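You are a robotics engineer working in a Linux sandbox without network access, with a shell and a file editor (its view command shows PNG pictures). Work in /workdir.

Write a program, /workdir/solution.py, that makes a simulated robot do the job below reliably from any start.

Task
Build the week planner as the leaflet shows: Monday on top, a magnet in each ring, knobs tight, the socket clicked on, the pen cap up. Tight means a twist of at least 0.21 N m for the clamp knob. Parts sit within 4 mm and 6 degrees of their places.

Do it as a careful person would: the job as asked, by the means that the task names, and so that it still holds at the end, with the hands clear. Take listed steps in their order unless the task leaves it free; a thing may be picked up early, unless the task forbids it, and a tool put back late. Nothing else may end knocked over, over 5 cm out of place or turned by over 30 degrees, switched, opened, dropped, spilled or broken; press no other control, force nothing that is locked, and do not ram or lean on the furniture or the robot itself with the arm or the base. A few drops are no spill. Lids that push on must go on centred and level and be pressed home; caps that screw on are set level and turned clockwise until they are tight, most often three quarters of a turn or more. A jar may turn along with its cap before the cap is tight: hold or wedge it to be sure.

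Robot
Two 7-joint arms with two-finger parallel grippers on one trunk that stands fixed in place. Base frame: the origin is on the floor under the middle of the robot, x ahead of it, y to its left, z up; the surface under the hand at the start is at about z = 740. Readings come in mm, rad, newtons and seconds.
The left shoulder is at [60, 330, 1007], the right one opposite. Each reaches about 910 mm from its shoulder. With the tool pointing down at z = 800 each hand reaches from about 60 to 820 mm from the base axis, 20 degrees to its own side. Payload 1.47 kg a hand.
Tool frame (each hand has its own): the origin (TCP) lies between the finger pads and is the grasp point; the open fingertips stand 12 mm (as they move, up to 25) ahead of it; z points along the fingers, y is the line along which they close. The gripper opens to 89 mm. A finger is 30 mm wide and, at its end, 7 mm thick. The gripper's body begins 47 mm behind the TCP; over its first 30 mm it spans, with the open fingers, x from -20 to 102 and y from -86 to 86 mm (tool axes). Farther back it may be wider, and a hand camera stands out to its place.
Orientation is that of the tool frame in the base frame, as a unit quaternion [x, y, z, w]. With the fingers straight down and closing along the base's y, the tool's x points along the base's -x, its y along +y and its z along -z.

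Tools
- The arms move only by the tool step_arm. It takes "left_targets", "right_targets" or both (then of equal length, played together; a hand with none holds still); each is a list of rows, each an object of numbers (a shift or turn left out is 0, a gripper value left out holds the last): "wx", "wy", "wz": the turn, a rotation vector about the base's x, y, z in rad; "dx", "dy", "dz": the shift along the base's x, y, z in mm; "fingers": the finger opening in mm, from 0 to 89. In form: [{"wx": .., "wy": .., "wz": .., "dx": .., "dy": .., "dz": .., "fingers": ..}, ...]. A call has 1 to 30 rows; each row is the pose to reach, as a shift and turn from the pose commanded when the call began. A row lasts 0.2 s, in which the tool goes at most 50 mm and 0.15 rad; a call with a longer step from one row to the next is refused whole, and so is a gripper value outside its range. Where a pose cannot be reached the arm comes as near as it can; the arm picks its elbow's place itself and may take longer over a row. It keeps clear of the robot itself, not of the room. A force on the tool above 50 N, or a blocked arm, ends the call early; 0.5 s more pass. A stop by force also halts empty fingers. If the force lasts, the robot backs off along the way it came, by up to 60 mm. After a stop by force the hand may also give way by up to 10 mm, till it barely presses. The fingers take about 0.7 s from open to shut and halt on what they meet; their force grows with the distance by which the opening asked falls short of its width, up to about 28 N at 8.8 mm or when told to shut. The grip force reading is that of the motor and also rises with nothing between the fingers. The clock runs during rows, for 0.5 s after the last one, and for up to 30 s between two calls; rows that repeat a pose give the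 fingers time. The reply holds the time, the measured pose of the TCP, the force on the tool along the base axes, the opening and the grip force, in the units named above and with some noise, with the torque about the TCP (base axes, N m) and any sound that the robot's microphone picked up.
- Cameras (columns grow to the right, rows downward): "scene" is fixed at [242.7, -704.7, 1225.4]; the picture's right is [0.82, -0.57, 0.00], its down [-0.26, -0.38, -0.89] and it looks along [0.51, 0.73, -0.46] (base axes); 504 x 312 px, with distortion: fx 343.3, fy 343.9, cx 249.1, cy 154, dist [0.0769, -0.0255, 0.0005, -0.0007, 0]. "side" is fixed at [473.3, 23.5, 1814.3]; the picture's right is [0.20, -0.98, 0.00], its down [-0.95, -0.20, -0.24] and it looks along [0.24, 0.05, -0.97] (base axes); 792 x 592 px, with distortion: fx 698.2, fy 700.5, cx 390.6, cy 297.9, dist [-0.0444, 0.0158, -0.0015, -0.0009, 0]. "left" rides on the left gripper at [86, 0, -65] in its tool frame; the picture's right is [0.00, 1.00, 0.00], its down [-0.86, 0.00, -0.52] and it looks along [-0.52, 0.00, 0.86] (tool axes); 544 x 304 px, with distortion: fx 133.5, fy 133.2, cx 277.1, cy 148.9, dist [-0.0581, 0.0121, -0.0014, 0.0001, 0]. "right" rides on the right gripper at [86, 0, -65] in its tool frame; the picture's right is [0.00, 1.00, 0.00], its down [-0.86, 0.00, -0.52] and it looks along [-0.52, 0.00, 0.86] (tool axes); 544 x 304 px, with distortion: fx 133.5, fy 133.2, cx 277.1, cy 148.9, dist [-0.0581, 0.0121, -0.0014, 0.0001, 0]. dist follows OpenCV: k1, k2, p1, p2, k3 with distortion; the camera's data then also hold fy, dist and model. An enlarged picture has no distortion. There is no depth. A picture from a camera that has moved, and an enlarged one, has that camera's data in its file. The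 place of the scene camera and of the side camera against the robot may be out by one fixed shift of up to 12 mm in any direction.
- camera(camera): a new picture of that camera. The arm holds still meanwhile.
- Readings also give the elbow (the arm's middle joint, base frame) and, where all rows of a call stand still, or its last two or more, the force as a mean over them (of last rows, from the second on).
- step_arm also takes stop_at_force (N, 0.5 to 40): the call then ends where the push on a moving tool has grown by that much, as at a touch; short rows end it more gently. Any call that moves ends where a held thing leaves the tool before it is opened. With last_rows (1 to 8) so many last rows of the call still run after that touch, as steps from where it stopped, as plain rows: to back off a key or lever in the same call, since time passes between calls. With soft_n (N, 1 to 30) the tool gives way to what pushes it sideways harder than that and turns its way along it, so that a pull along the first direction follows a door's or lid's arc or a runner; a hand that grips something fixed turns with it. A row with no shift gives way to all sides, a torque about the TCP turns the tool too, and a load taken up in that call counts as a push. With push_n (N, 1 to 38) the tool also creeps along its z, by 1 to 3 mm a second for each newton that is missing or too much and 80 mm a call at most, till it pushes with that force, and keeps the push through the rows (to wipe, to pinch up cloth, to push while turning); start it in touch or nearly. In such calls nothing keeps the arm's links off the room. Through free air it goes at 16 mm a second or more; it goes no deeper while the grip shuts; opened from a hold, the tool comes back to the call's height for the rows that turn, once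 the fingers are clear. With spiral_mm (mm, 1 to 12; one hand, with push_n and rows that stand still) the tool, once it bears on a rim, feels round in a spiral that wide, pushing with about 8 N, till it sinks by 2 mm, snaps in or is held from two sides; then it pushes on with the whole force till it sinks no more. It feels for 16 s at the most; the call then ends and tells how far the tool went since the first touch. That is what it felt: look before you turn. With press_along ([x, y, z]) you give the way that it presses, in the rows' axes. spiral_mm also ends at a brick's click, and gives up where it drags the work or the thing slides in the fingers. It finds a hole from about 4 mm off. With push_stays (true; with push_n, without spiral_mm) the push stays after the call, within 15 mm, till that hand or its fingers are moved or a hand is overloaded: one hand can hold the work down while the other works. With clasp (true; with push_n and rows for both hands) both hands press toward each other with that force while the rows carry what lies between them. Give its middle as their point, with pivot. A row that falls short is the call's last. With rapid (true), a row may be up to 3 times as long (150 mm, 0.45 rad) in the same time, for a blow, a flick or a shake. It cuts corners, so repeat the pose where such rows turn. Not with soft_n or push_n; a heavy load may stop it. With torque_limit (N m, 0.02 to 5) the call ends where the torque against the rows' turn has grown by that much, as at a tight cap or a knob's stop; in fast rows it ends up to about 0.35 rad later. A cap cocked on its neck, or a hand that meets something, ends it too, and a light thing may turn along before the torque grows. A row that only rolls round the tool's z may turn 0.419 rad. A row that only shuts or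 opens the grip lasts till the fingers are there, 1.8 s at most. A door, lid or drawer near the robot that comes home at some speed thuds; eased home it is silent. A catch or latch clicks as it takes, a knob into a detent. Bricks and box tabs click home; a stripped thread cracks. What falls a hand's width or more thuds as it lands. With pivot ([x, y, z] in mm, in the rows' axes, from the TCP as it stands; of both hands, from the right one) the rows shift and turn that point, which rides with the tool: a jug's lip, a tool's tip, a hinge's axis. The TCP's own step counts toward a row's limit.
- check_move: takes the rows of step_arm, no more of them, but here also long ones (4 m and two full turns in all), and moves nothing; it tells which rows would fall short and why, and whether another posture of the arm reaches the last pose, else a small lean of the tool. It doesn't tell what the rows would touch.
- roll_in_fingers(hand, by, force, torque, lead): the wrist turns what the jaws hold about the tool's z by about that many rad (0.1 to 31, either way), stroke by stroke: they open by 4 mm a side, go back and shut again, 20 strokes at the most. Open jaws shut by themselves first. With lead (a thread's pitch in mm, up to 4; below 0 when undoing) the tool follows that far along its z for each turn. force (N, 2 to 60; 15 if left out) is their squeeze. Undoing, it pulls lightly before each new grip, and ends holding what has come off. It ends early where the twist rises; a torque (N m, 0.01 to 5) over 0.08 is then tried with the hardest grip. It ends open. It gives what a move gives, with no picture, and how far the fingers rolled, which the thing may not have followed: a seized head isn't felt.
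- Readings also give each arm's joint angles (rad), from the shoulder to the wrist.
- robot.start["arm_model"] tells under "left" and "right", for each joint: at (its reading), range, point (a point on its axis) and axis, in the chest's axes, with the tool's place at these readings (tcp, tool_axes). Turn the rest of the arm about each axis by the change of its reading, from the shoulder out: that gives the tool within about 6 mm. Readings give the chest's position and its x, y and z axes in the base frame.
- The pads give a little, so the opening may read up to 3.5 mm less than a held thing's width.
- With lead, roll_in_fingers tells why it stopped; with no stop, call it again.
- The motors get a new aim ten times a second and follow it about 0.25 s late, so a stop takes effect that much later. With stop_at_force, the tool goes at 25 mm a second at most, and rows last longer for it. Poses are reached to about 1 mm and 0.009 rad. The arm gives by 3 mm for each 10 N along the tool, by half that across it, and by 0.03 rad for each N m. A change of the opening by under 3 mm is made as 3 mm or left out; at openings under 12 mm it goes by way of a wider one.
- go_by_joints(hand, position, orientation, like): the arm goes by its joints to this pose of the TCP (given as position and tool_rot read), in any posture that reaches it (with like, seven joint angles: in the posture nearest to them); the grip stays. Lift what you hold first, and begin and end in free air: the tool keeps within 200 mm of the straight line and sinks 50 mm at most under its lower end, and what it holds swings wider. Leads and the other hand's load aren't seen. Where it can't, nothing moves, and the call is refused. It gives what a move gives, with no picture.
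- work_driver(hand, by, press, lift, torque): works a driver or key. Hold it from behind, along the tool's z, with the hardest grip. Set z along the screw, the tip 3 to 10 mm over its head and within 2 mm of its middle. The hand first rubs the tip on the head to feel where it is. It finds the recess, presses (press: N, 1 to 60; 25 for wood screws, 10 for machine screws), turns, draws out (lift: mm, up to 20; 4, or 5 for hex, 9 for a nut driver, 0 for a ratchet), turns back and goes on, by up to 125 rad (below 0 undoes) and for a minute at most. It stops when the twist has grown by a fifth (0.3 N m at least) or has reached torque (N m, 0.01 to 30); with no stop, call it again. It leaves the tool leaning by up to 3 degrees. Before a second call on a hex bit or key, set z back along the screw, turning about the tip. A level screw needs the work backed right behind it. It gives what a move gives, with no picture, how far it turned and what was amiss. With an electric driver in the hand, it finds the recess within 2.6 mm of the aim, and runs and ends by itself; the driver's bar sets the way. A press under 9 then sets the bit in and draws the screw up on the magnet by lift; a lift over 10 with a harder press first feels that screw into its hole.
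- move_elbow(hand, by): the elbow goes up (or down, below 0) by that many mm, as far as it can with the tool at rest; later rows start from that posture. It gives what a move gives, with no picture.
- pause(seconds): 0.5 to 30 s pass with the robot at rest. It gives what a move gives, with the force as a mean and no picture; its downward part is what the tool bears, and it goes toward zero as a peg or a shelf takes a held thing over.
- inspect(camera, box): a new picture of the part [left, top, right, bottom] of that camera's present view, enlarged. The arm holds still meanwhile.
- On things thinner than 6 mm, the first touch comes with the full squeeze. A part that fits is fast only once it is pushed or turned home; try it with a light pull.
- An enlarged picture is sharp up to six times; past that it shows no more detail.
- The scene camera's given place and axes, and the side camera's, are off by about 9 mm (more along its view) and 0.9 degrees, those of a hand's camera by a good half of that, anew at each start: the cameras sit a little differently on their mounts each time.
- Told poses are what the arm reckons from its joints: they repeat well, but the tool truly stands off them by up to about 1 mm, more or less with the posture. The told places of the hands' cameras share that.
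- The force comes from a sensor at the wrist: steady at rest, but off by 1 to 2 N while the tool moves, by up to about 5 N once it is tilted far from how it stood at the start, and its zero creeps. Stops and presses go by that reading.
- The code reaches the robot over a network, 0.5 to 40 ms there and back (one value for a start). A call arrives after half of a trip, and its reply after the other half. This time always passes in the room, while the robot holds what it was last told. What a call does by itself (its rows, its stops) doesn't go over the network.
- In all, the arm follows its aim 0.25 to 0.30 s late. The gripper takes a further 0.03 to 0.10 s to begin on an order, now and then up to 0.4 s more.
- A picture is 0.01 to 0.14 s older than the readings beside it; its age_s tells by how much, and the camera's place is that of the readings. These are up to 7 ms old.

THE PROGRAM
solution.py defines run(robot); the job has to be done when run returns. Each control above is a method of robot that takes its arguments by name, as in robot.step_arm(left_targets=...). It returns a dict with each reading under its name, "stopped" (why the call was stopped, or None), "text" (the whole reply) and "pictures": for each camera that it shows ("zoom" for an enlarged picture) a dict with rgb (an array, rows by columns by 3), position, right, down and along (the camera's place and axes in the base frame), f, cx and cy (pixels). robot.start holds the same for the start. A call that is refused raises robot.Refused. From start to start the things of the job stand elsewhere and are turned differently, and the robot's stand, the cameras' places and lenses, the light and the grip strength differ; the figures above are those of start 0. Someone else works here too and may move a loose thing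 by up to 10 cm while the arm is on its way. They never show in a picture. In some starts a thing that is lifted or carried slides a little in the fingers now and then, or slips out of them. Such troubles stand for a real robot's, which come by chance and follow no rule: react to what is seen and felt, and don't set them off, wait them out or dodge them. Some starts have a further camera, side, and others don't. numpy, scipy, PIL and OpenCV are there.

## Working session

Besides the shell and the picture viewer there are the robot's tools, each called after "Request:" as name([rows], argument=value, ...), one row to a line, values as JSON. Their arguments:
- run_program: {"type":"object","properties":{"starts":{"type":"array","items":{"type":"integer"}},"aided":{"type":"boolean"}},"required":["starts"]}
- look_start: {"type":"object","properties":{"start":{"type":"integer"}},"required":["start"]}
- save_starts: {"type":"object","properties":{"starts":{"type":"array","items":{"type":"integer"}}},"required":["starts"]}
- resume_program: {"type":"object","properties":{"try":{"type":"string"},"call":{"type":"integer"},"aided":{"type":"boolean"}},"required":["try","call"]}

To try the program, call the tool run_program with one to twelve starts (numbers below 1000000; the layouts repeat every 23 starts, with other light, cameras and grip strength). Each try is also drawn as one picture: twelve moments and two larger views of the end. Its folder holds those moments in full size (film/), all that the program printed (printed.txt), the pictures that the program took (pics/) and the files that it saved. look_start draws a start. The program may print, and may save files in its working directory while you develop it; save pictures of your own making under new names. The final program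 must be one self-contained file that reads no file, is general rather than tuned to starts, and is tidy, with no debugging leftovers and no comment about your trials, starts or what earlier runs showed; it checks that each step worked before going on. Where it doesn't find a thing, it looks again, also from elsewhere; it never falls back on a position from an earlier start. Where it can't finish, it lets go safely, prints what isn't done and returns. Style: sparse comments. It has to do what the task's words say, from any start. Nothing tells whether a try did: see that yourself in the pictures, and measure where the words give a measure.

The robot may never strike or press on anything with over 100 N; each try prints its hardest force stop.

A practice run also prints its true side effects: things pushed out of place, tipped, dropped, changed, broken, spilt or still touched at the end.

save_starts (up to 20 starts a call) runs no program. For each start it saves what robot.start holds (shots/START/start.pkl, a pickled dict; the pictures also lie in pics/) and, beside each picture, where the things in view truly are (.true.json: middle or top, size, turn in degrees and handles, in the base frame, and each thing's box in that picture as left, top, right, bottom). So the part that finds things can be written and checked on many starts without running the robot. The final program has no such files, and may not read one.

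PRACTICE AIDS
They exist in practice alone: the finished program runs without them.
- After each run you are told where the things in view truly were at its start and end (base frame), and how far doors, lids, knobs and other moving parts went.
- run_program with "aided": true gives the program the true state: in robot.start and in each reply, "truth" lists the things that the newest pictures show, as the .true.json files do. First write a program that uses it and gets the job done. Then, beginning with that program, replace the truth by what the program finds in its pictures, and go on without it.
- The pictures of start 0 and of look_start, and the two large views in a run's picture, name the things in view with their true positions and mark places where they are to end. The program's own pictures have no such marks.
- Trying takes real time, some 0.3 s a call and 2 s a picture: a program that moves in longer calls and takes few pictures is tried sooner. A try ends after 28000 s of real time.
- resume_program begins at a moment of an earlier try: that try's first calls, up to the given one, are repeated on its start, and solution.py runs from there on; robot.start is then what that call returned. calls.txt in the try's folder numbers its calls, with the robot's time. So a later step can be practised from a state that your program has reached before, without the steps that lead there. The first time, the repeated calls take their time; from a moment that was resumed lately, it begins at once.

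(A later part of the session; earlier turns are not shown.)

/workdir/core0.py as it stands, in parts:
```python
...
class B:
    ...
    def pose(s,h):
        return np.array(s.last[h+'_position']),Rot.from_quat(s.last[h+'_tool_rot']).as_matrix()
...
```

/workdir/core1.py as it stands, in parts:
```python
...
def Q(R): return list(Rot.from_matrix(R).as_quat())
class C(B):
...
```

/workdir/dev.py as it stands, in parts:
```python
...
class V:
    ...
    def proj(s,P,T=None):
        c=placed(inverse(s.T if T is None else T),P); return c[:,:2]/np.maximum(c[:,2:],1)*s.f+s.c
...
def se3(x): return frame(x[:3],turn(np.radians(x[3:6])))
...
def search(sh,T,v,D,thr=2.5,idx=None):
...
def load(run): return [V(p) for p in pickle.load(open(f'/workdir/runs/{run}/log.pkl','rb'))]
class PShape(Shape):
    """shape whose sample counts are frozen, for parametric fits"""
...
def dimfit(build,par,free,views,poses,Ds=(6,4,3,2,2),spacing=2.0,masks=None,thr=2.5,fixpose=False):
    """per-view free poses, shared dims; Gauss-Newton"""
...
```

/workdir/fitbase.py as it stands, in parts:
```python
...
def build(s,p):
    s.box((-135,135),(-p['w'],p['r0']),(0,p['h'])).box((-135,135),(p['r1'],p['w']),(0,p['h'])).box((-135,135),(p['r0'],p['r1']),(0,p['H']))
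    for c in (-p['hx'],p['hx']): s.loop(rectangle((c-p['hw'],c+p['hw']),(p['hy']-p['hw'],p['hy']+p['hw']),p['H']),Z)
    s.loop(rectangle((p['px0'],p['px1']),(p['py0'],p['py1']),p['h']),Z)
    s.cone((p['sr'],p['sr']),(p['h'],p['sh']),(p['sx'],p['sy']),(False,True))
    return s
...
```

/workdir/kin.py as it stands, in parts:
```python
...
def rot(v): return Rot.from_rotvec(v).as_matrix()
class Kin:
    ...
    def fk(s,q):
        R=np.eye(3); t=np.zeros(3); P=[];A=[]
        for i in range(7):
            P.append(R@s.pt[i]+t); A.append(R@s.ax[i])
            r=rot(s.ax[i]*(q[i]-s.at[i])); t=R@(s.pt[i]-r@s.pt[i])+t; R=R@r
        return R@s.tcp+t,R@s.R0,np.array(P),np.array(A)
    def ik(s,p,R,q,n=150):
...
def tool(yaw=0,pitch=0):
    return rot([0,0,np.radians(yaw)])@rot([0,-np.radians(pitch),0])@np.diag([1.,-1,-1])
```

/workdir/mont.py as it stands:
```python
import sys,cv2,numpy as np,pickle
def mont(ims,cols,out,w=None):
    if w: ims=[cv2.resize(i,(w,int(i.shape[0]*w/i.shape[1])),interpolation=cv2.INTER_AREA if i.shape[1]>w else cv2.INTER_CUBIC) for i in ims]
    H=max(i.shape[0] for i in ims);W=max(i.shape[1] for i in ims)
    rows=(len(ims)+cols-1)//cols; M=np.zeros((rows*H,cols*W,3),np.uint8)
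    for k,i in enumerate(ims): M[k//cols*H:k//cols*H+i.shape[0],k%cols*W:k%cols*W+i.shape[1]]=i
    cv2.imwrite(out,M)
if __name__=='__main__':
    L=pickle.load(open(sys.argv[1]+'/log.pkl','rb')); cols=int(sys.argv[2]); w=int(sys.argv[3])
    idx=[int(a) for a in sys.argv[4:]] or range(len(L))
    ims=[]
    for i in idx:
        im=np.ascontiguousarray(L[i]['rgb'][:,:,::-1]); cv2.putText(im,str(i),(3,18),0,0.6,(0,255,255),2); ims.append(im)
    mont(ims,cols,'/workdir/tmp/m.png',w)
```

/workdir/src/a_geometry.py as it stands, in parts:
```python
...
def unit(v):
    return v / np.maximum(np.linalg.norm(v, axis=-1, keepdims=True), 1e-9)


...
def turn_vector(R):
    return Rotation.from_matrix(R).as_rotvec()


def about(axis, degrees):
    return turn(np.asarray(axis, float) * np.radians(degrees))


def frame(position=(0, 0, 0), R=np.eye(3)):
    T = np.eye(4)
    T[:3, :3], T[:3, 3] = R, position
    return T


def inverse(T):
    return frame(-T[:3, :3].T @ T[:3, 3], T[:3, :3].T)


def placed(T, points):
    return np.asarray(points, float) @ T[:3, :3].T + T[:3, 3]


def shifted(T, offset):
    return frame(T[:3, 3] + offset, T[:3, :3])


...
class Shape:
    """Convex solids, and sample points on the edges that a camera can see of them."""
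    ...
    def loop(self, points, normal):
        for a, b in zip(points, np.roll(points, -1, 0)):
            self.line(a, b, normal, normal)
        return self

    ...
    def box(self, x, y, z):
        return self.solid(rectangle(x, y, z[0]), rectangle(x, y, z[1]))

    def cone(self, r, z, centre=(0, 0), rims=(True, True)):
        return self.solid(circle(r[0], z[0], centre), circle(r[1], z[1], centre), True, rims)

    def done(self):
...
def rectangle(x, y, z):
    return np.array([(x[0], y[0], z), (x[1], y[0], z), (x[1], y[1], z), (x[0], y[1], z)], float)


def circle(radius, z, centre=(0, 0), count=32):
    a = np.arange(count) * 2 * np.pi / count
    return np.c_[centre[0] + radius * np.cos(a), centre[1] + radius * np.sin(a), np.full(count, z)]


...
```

View /workdir/tmp/m.png

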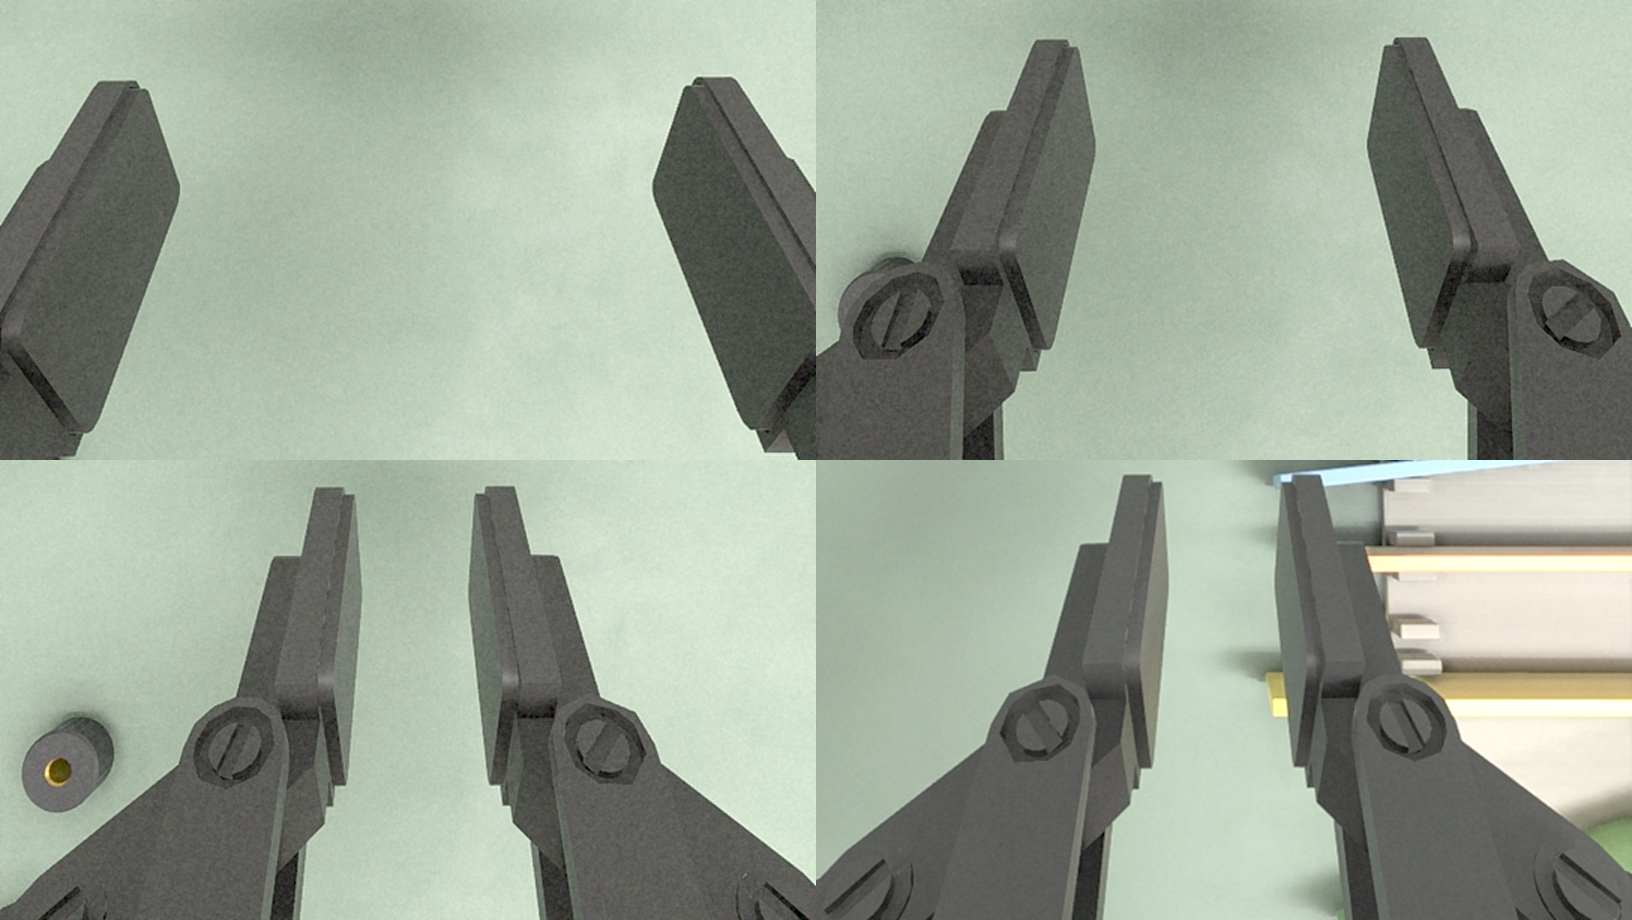

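```bash
cd /workdir; cat > fitfinger.py <<'E'
from dev import *
exec(open('fitbase.py').read().split('out={}')[0].split('\n',1)[1])
bpar={'w': 60.06, 'r0': 0.87, 'r1': 38.48, 'h': 12.9, 'H': 37.0, 'hx': 114.46, 'hy': 19.31, 'hw': 11.16, 'px0': -95.76, 'px1': -22.78, 'py0': -48.21, 'py1': -13.3, 'sr': 7.02, 'sh': 21.07, 'sx': 111.64, 'sy': -35.3}
out=pickle.load(open('tmp/baseposes.pkl','rb'))
def dz(w): return np.sqrt(55**2-(35.465-(88.9-w)/2)**2)-42.04
fp0=dict(a1=16,t1=7,a2=15,z2=11,zp=11,y3=0,b=15,y4=0,a5=12,t5=12.5,a6=12,z6=-2)
def fing(p,w):
    P=[];T=[]
    for s in (1,-1):
        L=[((p['a1'],p['t1'],-10 if w<70 else -2),(p['a1'],p['t1'],7),10),((p['a2'],3,p['z2']),(p['a2'],6,p['z2']),5),((-9,p['y3'],p['zp']),(9,p['y3'],p['zp']),12),((-p['b'],p['y4'],-24),(-p['b'],p['y4'],5),18),((p['a5'],p['t5'],-17),(p['a5'],p['t5'],-5),8)]
        if w<70: L[0]=((p['a1'],p['t1'],1),(p['a1'],p['t1'],7),6)
        if w<30: L.append(((p['a6'],9.5,p['z6']),(p['a6'],11.5,p['z6']),3))
        if w>70: L.pop()
        for a,b,n in L:
            a,b=np.array(a,float),np.array(b,float); u=np.linspace(0,1,n)[:,None]
            P.append((a+u*(b-a)+[0,w/2,dz(w)])*[1,s,1]); T.append(np.tile(unit(b-a)*[1,s,1],(n,1)))
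    sh=Shape(); sh.points=np.vstack(P); sh.tangents=np.vstack(T); return sh
sets=[]; bsh=build(Shape(6),bpar).done()
for run in out:
    L=load(run); vs=[v for v in L if v.p['tag']=='base']
    t=[t for t in pickle.load(open(f'runs/{run}/truth.pkl','rb')) if t['name']=='planner base'][0]; T0=frame([*t['centre'][:2],742],about(Z,t['yaw']))
    for h in ('right','left'):
        ii=[i for i,v in enumerate(vs) if v.p['cam']==h]; pts=np.array([[-135,0,20],[135,0,20],[0,60,0],[0,-60,0.]])
        def res(x): return np.concatenate([(placed(vs[i].told@se3(x[:6])@inverse(vs[i].told)@out[run][i],pts)-placed(T0@se3(x[6:]),pts)).ravel() for i in ii])
        r=least_squares(res,np.zeros(12),loss='soft_l1')
        cam=np.mean([inverse(v.tool)@v.told for v in L if v.p['cam']==h],0); cam=frame(cam[:3,3],Rotation.from_matrix(cam[:3,:3]).as_matrix())
        sets.append(dict(run=run,h=h,cam=cam,d=r.x[:6],T0=T0,bv=[vs[i] for i in ii],bo=[search(bsh,out[run][i],vs[i],2) for i in ii],fv=[v for v in L if v.p['tag']=='finger' and v.p['cam']==h]))
keys=list(fp0); fp=dict(fp0); 
for S in sets: S['df']=S['d'].copy()
def fres(S,fp,d,k=0):
    R=[]
    for v,(i,uv,n,s) in zip(S['fv'],S['fo']): R.append((((v.proj(fing(fp,v.p['w']).points[i],S['cam']@se3(d))-v.c)*(1+k)+v.c-uv)*n).sum(1))
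    return np.concatenate(R)
for D in (12,8,5,3,2):
    for S in sets:
        S['fo']=[]
        for v in S['fv']:
            v.T=S['cam']@se3(S['df']); sh=fing(fp,v.p['w']); S['fo'].append(search(sh,np.eye(4),v,D,15,np.arange(len(sh.points))))
    def res(x):
        p=dict(zip(keys,x)); return np.concatenate([np.r_[fres(S,p,x[12+6*m:][:6]),(x[12+6*m:][:6]-S['d'])*[1,1,1,5,5,5]] for m,S in enumerate(sets)]+[(x[:12]-[fp0[k] for k in keys])*0.5])
    r=least_squares(res,np.r_[[fp[k] for k in keys],np.concatenate([S['df'] for S in sets])],loss='cauchy',f_scale=D*0.25,max_nfev=8)
    fp=dict(zip(keys,r.x))
    for m,S in enumerate(sets): S['df']=r.x[12+6*m:][:6]
print({k:round(float(v),2) for k,v in fp.items()})
np.set_printoptions(suppress=True,linewidth=200)
for S in sets:
    r=least_squares(lambda d:fres(S,fp,d),S['df'],loss='cauchy',f_scale=0.3); print(S['run'],S['h'],'base',S['d'].round(2),'finger-base',(r.x-S['d']).round(2),np.median(abs(r.fun)).round(2),len(r.fun))
    S['df']=r.x
    # base consistency under finger calibration
    P=[]
    for v,(i,uv,n,s) in zip(S['bv'],S['bo']):
        q=least_squares(lambda x:((v.proj(placed(S['T0']@se3(x),bsh.points[i]),v.told@se3(r.x))-uv)*n).sum(1),np.zeros(6),loss='soft_l1',f_scale=0.3); P.append(q.x)
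    print('     mean',np.mean(P,0).round(2),'std',np.std(P,0).round(2))
ims=[]
for v in sets[0]['fv']+sets[5]['fv'][:1]:
    S=sets[0] if v in sets[0]['fv'] else sets[5]
    im=cv2.resize(np.clip((v.rgb[:,:,::-1]/255.)**0.6*300,0,255).astype(np.uint8),None,fx=1.5,fy=1.5)
    for u in v.proj(fing(fp,v.p['w']).points,S['cam']@se3(S['df'])): cv2.circle(im,tuple(((u+0.5)*1.5*16-8).astype(int)),16,(0,0,255),-1,cv2.LINE_AA,4)
    ims.append(im)
mont(ims,2,'tmp/m.png',700)
pickle.dump((fp,sets),open('tmp/fing.pkl','wb'))
E
time python3 fitfinger.py
```

```text
{'a1': 15.91, 't1': 6.9, 'a2': 15.18, 'z2': 10.21, 'zp': 10.54, 'y3': -0.01, 'b': 14.53, 'y4': -0.01, 'a5': 8.07, 't5': 13.79, 'a6': 5.51, 'z6': 2.82}
008_start0 right base [ 0.26 -2.93  7.   -0.11 -0.14  0.48] finger-base [-0.24 -0.07 -0.57 -0.18 -0.03 -0.03] 0.1 292
     mean [ 0.39  0.48  0.07 -0.44  0.   -0.47] std [0.82 0.36 0.51 0.23 0.12 0.08]
008_start0 left base [0.42 1.09 5.52 0.05 0.67 0.  ] finger-base [-0.11 -0.13 -0.16 -0.05  0.    0.1 ] 0.1 278
     mean [ 0.3   0.07 -0.47 -0.39 -0.08 -0.49] std [0.37 0.21 0.42 0.26 0.07 0.04]
008_start5 right base [ 1.91  0.19 -6.98 -0.12  0.27 -0.12] finger-base [-0.34  0.47  0.86  0.02  0.07  0.02] 0.06 287
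     mean [-0.75  0.7   0.76 -0.23  0.06 -0.06] std [0.33 0.37 0.26 0.42 0.07 0.04]
008_start5 left base [ 0.57  1.6   6.7   0.17  0.32 -0.42] finger-base [ 1.61 -1.27  1.12 -0.13 -0.3   0.05] 0.07 285
     mean [ 0.48 -0.74 -1.41 -0.46 -0.12 -0.11] std [0.96 0.4  0.58 0.28 0.06 0.14]
008_start3 right base [-2.22  0.5  11.27  0.11 -0.16  0.17] finger-base [ 0.16  0.07  0.33  0.03 -0.17 -0.12] 0.12 291
     mean [-0.19  0.38  0.27 -0.25  0.05 -0.29] std [0.25 0.42 0.18 0.31 0.05 0.06]
008_start3 left base [ -1.98  -0.31 -13.74   0.3    0.17  -0.34] finger-base [-0.45 -0.54  0.05 -0.26  0.04  0.29] 0.09 272
     mean [ 0.36 -0.02 -0.14 -0.39 -0.09 -0.32] std [0.41 0.3  0.27 0.36 0.18 0.02]
real	0m8.004s
user	0m10.551s
sys	0m0.335s
```

View /workdir/tmp/m.png

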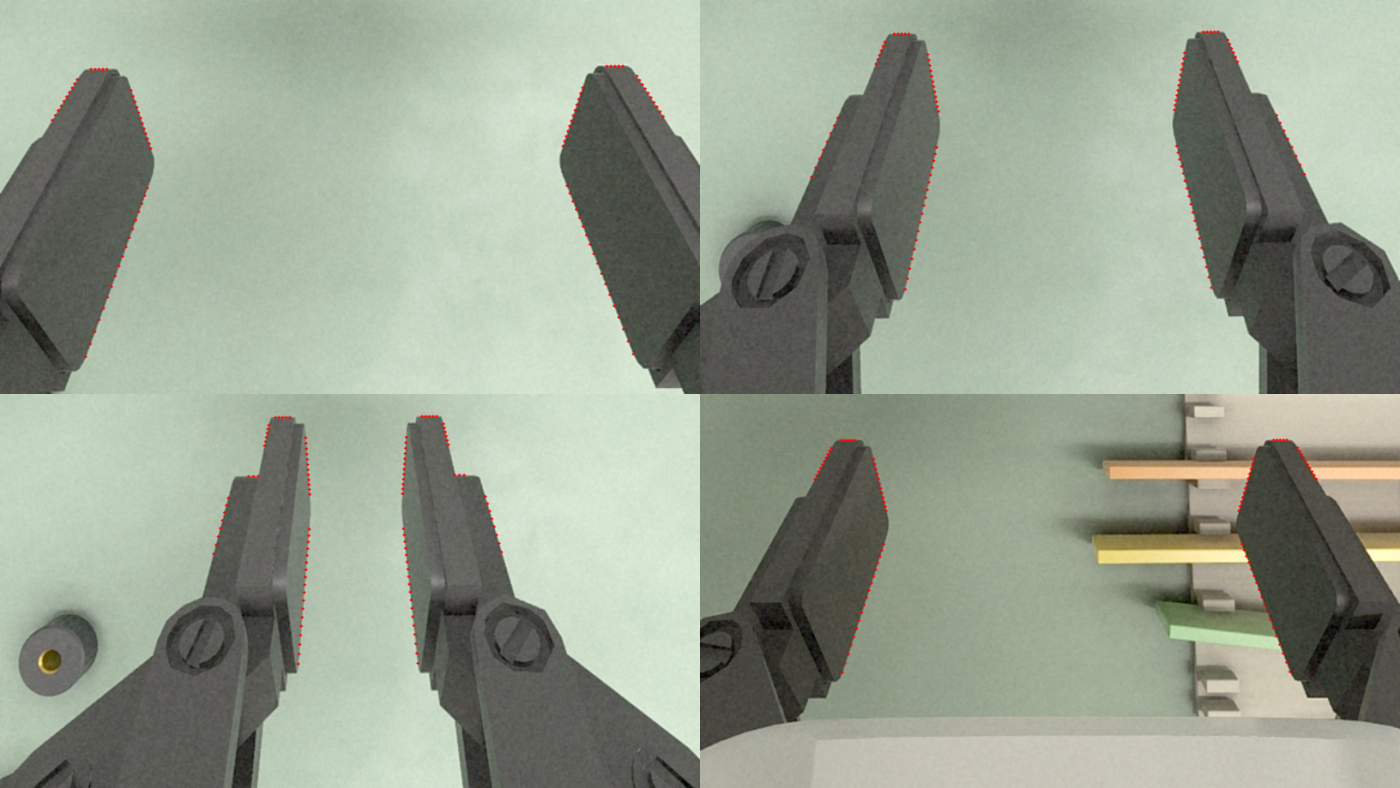

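```bash
cd /workdir
python3 - <<'E'
import re
from kin import *
K,s=load(0)
def follow(k,q,p,R,n=30,lam=100,W=300):
    q=np.array(q,float); p0,R0,_,_=k.fk(q); w=Rot.from_matrix(R@R0.T).as_rotvec(); smin=9
    for i in range(1,n+1):
        q,e=k.ik(p0+(np.array(p)-p0)*i/n,rot(w*i/n)@R0,q)
        p1,R1,P,A=k.fk(q); smin=min(smin,np.linalg.svd(np.vstack([np.cross(A,p1-P).T/300,A.T]))[1][-1])
    return q,e,smin
prev={}
ang={'right':[(0,20),(45,20),(80,20),(30,55),(-30,50),(-30,20),(0,20)],'left':[(0,20),(-45,20),(-80,20),(-30,55),(30,50),(30,20),(0,20)]}
lines=[l for l in open('runs/008_start0/printed.txt') if l.startswith('move')]
for n,l in enumerate(lines):
    h=l.split()[1]; p=np.array(re.search(r'\[(.*?)\]',l).group(1).split(),float); q=np.array(eval(l.split(' q ')[1].split(']')[0]+']'))
    if n>=4:
        qq,e,sm=follow(K[h],prev[h],p,tool(*ang[h][(n-4)%7])); print(h,ang[h][(n-4)%7],(qq-q).round(2),round(e,1),round(sm,3))
    prev[h]=q
from dev import *
L=load('007_start0')
def plane(v,uv,y):
    d=v.T[:3,:3]@np.r_[(np.array(uv)-v.c)/v.f,1]; return v.T[:3,3]+d*(y-v.T[1,3])/d[1]
for i in (6,7,8): L[i].T=L[i].told@se3([0.42,1.09,5.52,0.05,0.67,0])
ims=[]
for i,ax in ((6,[-1,0]),(7,[1,0]),(8,[1,0])):
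    v=L[i]; im=cv2.resize(v.rgb[:,:,::-1],None,fx=2,fy=2,interpolation=cv2.INTER_CUBIC)
    for a in range(-100,121,20):
        for z in range(-160,41,20):
            u=v.proj(np.array([[560.1+a,-100.8 if i==6 else -100,949.6-z]]))[0]; cv2.circle(im,tuple((u*2).astype(int)),3 if (a==0 or z==0) else 2,(0,0,255) if (a==0 or z==0) else (255,128,0),-1)
    ims.append(im[:,230:830])
mont(ims,3,'tmp/m.png')
E
```

```text
right (0, 20) [ 0.02 -0.   -0.03  0.01  0.03 -0.01 -0.01] 0.0 0.303
right (45, 20) [-0.03  0.    0.03  0.   -0.03 -0.    0.01] 0.1 0.305
right (80, 20) [-0.   -0.01 -0.    0.01  0.   -0.01 -0.  ] 0.1 0.248
right (30, 55) [ 0.01 -0.   -0.01 -0.   -0.    0.01  0.  ] 0.0 0.162
right (-30, 50) [-0.83 -0.18  2.18 -0.62  0.88 -2.65 -2.43] 81.7 0.051
right (-30, 20) [-0.    0.01 -0.02 -0.01  0.02  0.01 -0.  ] 0.2 0.176
right (0, 20) [ 0.04 -0.03 -0.02  0.   -0.04 -0.03  0.03] 0.0 0.217
left (0, 20) [-0.02 -0.    0.03 -0.   -0.02  0.01  0.01] 0.0 0.308
left (-45, 20) [ 0.02 -0.   -0.01  0.   -0.   -0.    0.  ] 0.1 0.346
left (-80, 20) [ 0.01  0.   -0.01 -0.    0.    0.    0.  ] 0.0 0.319
left (-30, 55) [ 0.01  0.   -0.01 -0.   -0.02 -0.    0.02] 0.0 0.14
left (30, 50) [ 0.15  0.12 -0.41 -0.03  0.45  0.05 -0.26] 0.2 0.186
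left (30, 20) [-0.39  0.13  1.45  0.09 -1.18 -0.31  0.14] 29.7 0.0
left (0, 20) [-0.36  0.02  0.4   0.   -0.07 -0.    0.06] 0.3 0.114
```

View /workdir/tmp/m.png

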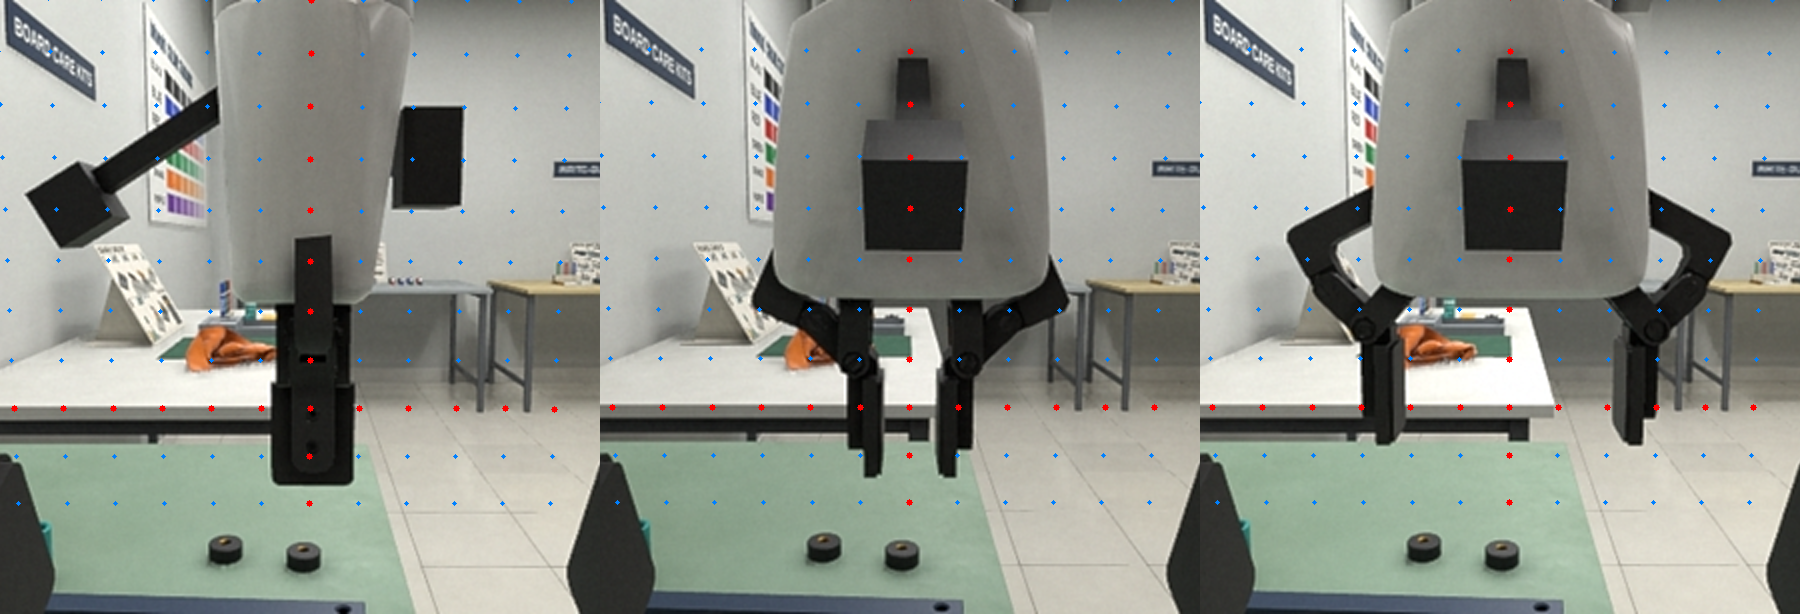

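```bash
cd /workdir
cat > t1.py <<'E'
from dev import *
exec(open('fitbase.py').read().split('out={}')[0].split('\n',1)[1])
np.set_printoptions(suppress=True,linewidth=200)
fp,sets=pickle.load(open('tmp/fing.pkl','rb'))
for S in sets[:2]:
    for v in S['fv']+S['bv']:
        c=inverse(v.tool)@v.told; print(S['h'],c[:3,3].round(2),np.degrees(turn_vector(c[:3,:3]@S['cam'][:3,:3].T)).round(2))
def build(s,p):
    s.box((-p['L'],p['L']),(-p['w'],p['r0']),(p['z0'],p['h'])).box((-p['L'],p['L']),(p['r1'],p['w']),(p['z0'],p['h'])).box((-p['L'],p['L']),(p['r0'],p['r1']),(p['z0'],p['H']))
    for c in (-p['hx'],p['hx']): s.loop(rectangle((c-p['hw'],c+p['hw']),(p['hy']-p['hw'],p['hy']+p['hw']),p['hz']),Z)
    s.loop(rectangle((p['px0'],p['px1']),(p['py0'],p['py1']),p['pz']),Z)
    s.cone((p['sr'],p['sr']),(p['h'],p['sh']),(p['sx'],p['sy']),(False,True))
    return s
par={'L':135,'z0':2,'w': 60.06, 'r0': 0.87, 'r1': 38.48, 'h': 14.9, 'H': 39.0,'hz':39,'pz':14.9, 'hx': 114.46, 'hy': 19.31, 'hw': 11.16, 'px0': -95.76, 'px1': -22.78, 'py0': -48.21, 'py1': -13.3, 'sr': 7.02, 'sh': 23.07, 'sx': 111.64, 'sy': -35.3}
keys=list(par); counts=[]; mk=lambda p:build(PShape(counts,5),p).done()
out=pickle.load(open('tmp/baseposes.pkl','rb')); sh=mk(par)
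dP=np.array([(mk({**par,k:par[k]+0.01}).points-sh.points)/0.01 for k in keys])
for mode in ('told','tool'):
    obs=[]
    for m,S in enumerate(sets):
        for j,v in enumerate(S['bv']):
            v.T=v.told; T=shifted(out[S['run']][j+6*(m%2)],[0,0,-2]); o=search(sh,T,v,2)
            obs.append((m,v,o,(v.told if mode=='told' else v.tool@S['cam'])@se3(S['df'])))
    nk=len(keys); N=nk+1+9+6*len(obs)
    def one(x,n,xv):
        m,v,(i,uv,nn,s),C=obs[n]; b=x[nk+1+3*(m//2):][:3]; T=shifted(sets[m]['T0'],[0,0,-2])@se3([b[0],b[1],0,0,0,b[2]])
        P=sh.points[i]+np.tensordot(x[:nk],dP[:,i],1); q=(v.proj(placed(T,P),C@se3(xv))-v.c)*(1+x[nk]*0.01)+v.c
        return ((q-uv)*nn).sum(1)
    x=np.zeros(N); G=nk+10
    for it in range(8):
        H=np.diag(np.r_[np.full(G,0.01),np.tile([1/0.5**2]*3+[1/0.1**2]*3,len(obs))]); g=H@x; allr=[]
        for n in range(len(obs)):
            sl=np.r_[np.arange(G),G+6*n+np.arange(6)]; f=lambda y:one(y,n,y[G:]); y=x[sl]; r=f(y); J=np.array([(f(y+0.01*e)-r)/0.01 for e in np.eye(len(y))]).T
            w=0.1/0.2**2/(1+(r/max(0.3,3-it))**2); H[np.ix_(sl,sl)]+=J.T@(J*w[:,None]); g[sl]+=J.T@(w*r); allr.append(r)
        x-=np.linalg.solve(H,g)
    print(mode,{k:round(float(par[k]+x[j]),2) for j,k in enumerate(keys)},'f%',x[nk].round(2),np.median(abs(np.concatenate(allr))).round(3)); print(x[G:].reshape(-1,6).mean(0).round(2),x[G:].reshape(-1,6).std(0).round(2))
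E
time python3 t1.py
```

```text
right [ 86.05  -0.43 -65.2 ] [ 0.    0.1  -0.06]
right [ 86.18  -0.41 -65.04] [-0.03 -0.01  0.04]
right [ 86.18  -0.31 -65.04] [-0.04 -0.01  0.04]
right [ 85.9   -0.83 -64.8 ] [-0.01 -0.02 -0.02]
right [ 86.09  -0.52 -64.84] [ 0.02 -0.07  0.09]
right [ 85.86  -0.73 -65.  ] [ 0.03 -0.01  0.04]
right [ 85.99  -0.74 -64.8 ] [ 0.05 -0.07 -0.06]
right [ 85.95  -0.96 -64.95] [ 0.03  0.02 -0.02]
right [ 85.69  -1.07 -64.83] [-0.05  0.07 -0.05]
left [ 87.25  -1.18 -64.24] [ 0.05 -0.04 -0.06]
left [ 87.31  -1.18 -64.32] [ 0.04 -0.04 -0.06]
left [ 87.31  -1.18 -64.32] [ 0.04 -0.04 -0.06]
left [ 87.12  -1.04 -64.35] [-0.07 -0.    0.  ]
left [ 87.11  -1.24 -64.32] [-0.09  0.04  0.11]
left [ 86.99  -1.06 -64.46] [-0.01  0.1  -0.03]
left [ 87.39  -0.83 -64.04] [ 0.02 -0.04  0.08]
left [ 87.1   -1.02 -64.45] [-0.01  0.04  0.05]
left [ 87.12  -0.83 -64.34] [ 0.03 -0.02 -0.02]
told {'L': 135.55, 'z0': 1.89, 'w': 60.22, 'r0': 1.06, 'r1': 38.9, 'h': 14.75, 'H': 38.83, 'hz': 37.86, 'pz': 14.08, 'hx': 115.37, 'hy': 19.98, 'hw': 11.21, 'px0': -96.53, 'px1': -23.0, 'py0': -48.31, 'py1': -13.05, 'sr': 7.07, 'sh': 23.16, 'sx': 112.11, 'sy': -35.3} f% -0.38 0.134
[-0.04  0.04  0.01  0.04 -0.02 -0.  ] [0.44 0.27 0.64 0.08 0.08 0.07]
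tool {'L': 135.44, 'z0': 1.9, 'w': 60.18, 'r0': 1.06, 'r1': 38.87, 'h': 14.74, 'H': 38.81, 'hz': 37.83, 'pz': 14.09, 'hx': 115.28, 'hy': 19.97, 'hw': 11.2, 'px0': -96.43, 'px1': -22.97, 'py0': -48.28, 'py1': -13.05, 'sr': 7.07, 'sh': 23.13, 'sx': 112.03, 'sy': -35.27} f% -0.29 0.134
[-0.04  0.05  0.01  0.04 -0.02 -0.  ] [0.41 0.27 0.64 0.08 0.08 0.08]
real	0m4.371s
user	0m8.123s
sys	0m0.184s
```

```bash
cd /workdir
cat core0.py core1.py - > solution.py <<'E'
def run(robot):
    b=C(robot)
    q0=np.array(robot.start['right_joint angles'])
    q,e=b.K['right'].ik(np.array([600,-120,930.]),tool(0,85),[0.3,0.9,0.9,1.9,-1.5,0.9,1.0])
    r=robot.go_by_joints(hand='right',position=[600,-120,930],orientation=Q(tool(0,85)),like=list(q))
    print(q0.tolist(),q.round(3).tolist(),r['right_joint angles'],r['t'],e)
E
```

```text
(no output)
```

Request:
run_program(starts=[0])

```text
start 0: the program ran to its end; ended at 7 s after 1 calls; force stops 0; side effects: none; picture: runs/009_start0/film.png
truly, at the start (base frame, mm): planner base middle [698.0, 77.0, 760.0], turned -81.0 degrees; grooved post middle [729.0, -130.0, 751.0], turned -76.0 degrees; grooved post middle [659.0, -221.0, 751.0], turned -94.0 degrees; head rail middle [656.0, -276.0, 750.0], turned -3.0 degrees; day strip middle [716.0, 355.0, 759.0], turned -90.0 degrees; pin magnet middle [548.0, 205.0, 751.0], turned -91.0 degrees; day strip middle [537.0, 368.0, 755.0], turned -92.0 degrees; pin magnet middle [584.0, 122.0, 751.0], turned -78.0 degrees; day strip middle [758.0, 366.0, 759.0], turned -84.0 degrees; pin magnet middle [530.0, 45.0, 751.0], turned -82.0 degrees; day strip middle [609.0, 347.0, 759.0], turned -74.0 degrees; pin magnet middle [587.0, 61.0, 751.0], turned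 -53.0 degrees; day strip middle [665.0, 370.0, 759.0], turned -90.0 degrees; pin magnet middle [557.0, -29.0, 751.0], turned -122.0 degrees; planner pen middle [825.0, 320.0, 751.0], turned -180.0 degrees; mini eraser middle [911.0, -341.0, 753.0], turned -33.0 degrees
truly, at the end (base frame, mm): planner base middle [698.0, 77.0, 760.0], turned -81.0 degrees; grooved post middle [729.0, -130.0, 751.0], turned -76.0 degrees; grooved post middle [659.0, -221.0, 751.0], turned -94.0 degrees; head rail middle [656.0, -276.0, 750.0], turned -3.0 degrees; day strip middle [716.0, 355.0, 759.0], turned -90.0 degrees; pin magnet middle [548.0, 205.0, 751.0], turned -91.0 degrees; day strip middle [537.0, 368.0, 755.0], turned -92.0 degrees; pin magnet middle [584.0, 122.0, 751.0], turned -78.0 degrees; day strip middle [758.0, 366.0, 759.0], turned -84.0 degrees; pin magnet middle [530.0, 45.0, 751.0], turned -82.0 degrees; day strip middle [609.0, 347.0, 759.0], turned -74.0 degrees; pin magnet middle [587.0, 61.0, 751.0], turned -53.0 degrees; day strip middle [665.0, 370.0, 759.0], turned -90.0 degrees; pin magnet middle [557.0, -29.0, 751.0], turned -122.0 degrees; planner pen middle [825.0, 320.0, 751.0], turned -180.0 degrees; mini eraser middle [911.0, -341.0, 753.0], turned -33.0 degrees
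[0.522, 0.03, 0.089, 1.813, -0.002, 1.299, -2.531] [-0.274, 0.318, 0.836, 2.421, -2.549, 1.176, 2.668] [-0.251, 0.307, 0.813, 2.421, -2.548, 1.168, 2.677] 6.6 0.0006155170240916415
```

```bash
cd /workdir; ls runs/009_start0/film; python3 - <<'E'
from dev import *
import kin,glob
K,s=kin.load(0); k=K['right']; p=s['pictures']['scene']; v=V(p)
q0=np.array([0.522, 0.03, 0.089, 1.813, -0.002, 1.299, -2.531]); q1=np.array([-0.251, 0.307, 0.813, 2.421, -2.548, 1.168, 2.677])
F=[k.fk(q0+(q1-q0)*a) for a in np.linspace(0,1,60)]
P=np.array([f[0] for f in F]); C=np.array([f[0]+f[1]@[92,0,-78] for f in F]); print(P[::6].round())
ims=[]
for f in sorted(glob.glob('runs/009_start0/film/*.png')):
    im=cv2.imread(f)
    for A,c in ((P,(0,0,255)),(C,(0,255,255))):
        for u in v.proj(A): cv2.circle(im,tuple(u.astype(int)),1,c,-1)
    ims.append(im[:260,:400])
print(im.shape); mont(ims,4,'tmp/m.png')
E
```

```text
00_0s.png
01_0s.png
02_0s.png
03_7s.png
04_7s.png
05_7s.png
06_7s.png
07_7s.png
08_7s.png
09_7s.png
10_7s.png
11_7s.png
[[ 460.  -50. 1034.]
 [ 483. -104. 1002.]
 [ 507. -152.  983.]
 [ 530. -190.  974.]
 [ 554. -215.  970.]
 [ 577. -227.  968.]
 [ 596. -225.  966.]
 [ 610. -210.  961.]
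 [ 616. -185.  953.]
 [ 612. -151.  941.]]
(400, 640, 3)
```

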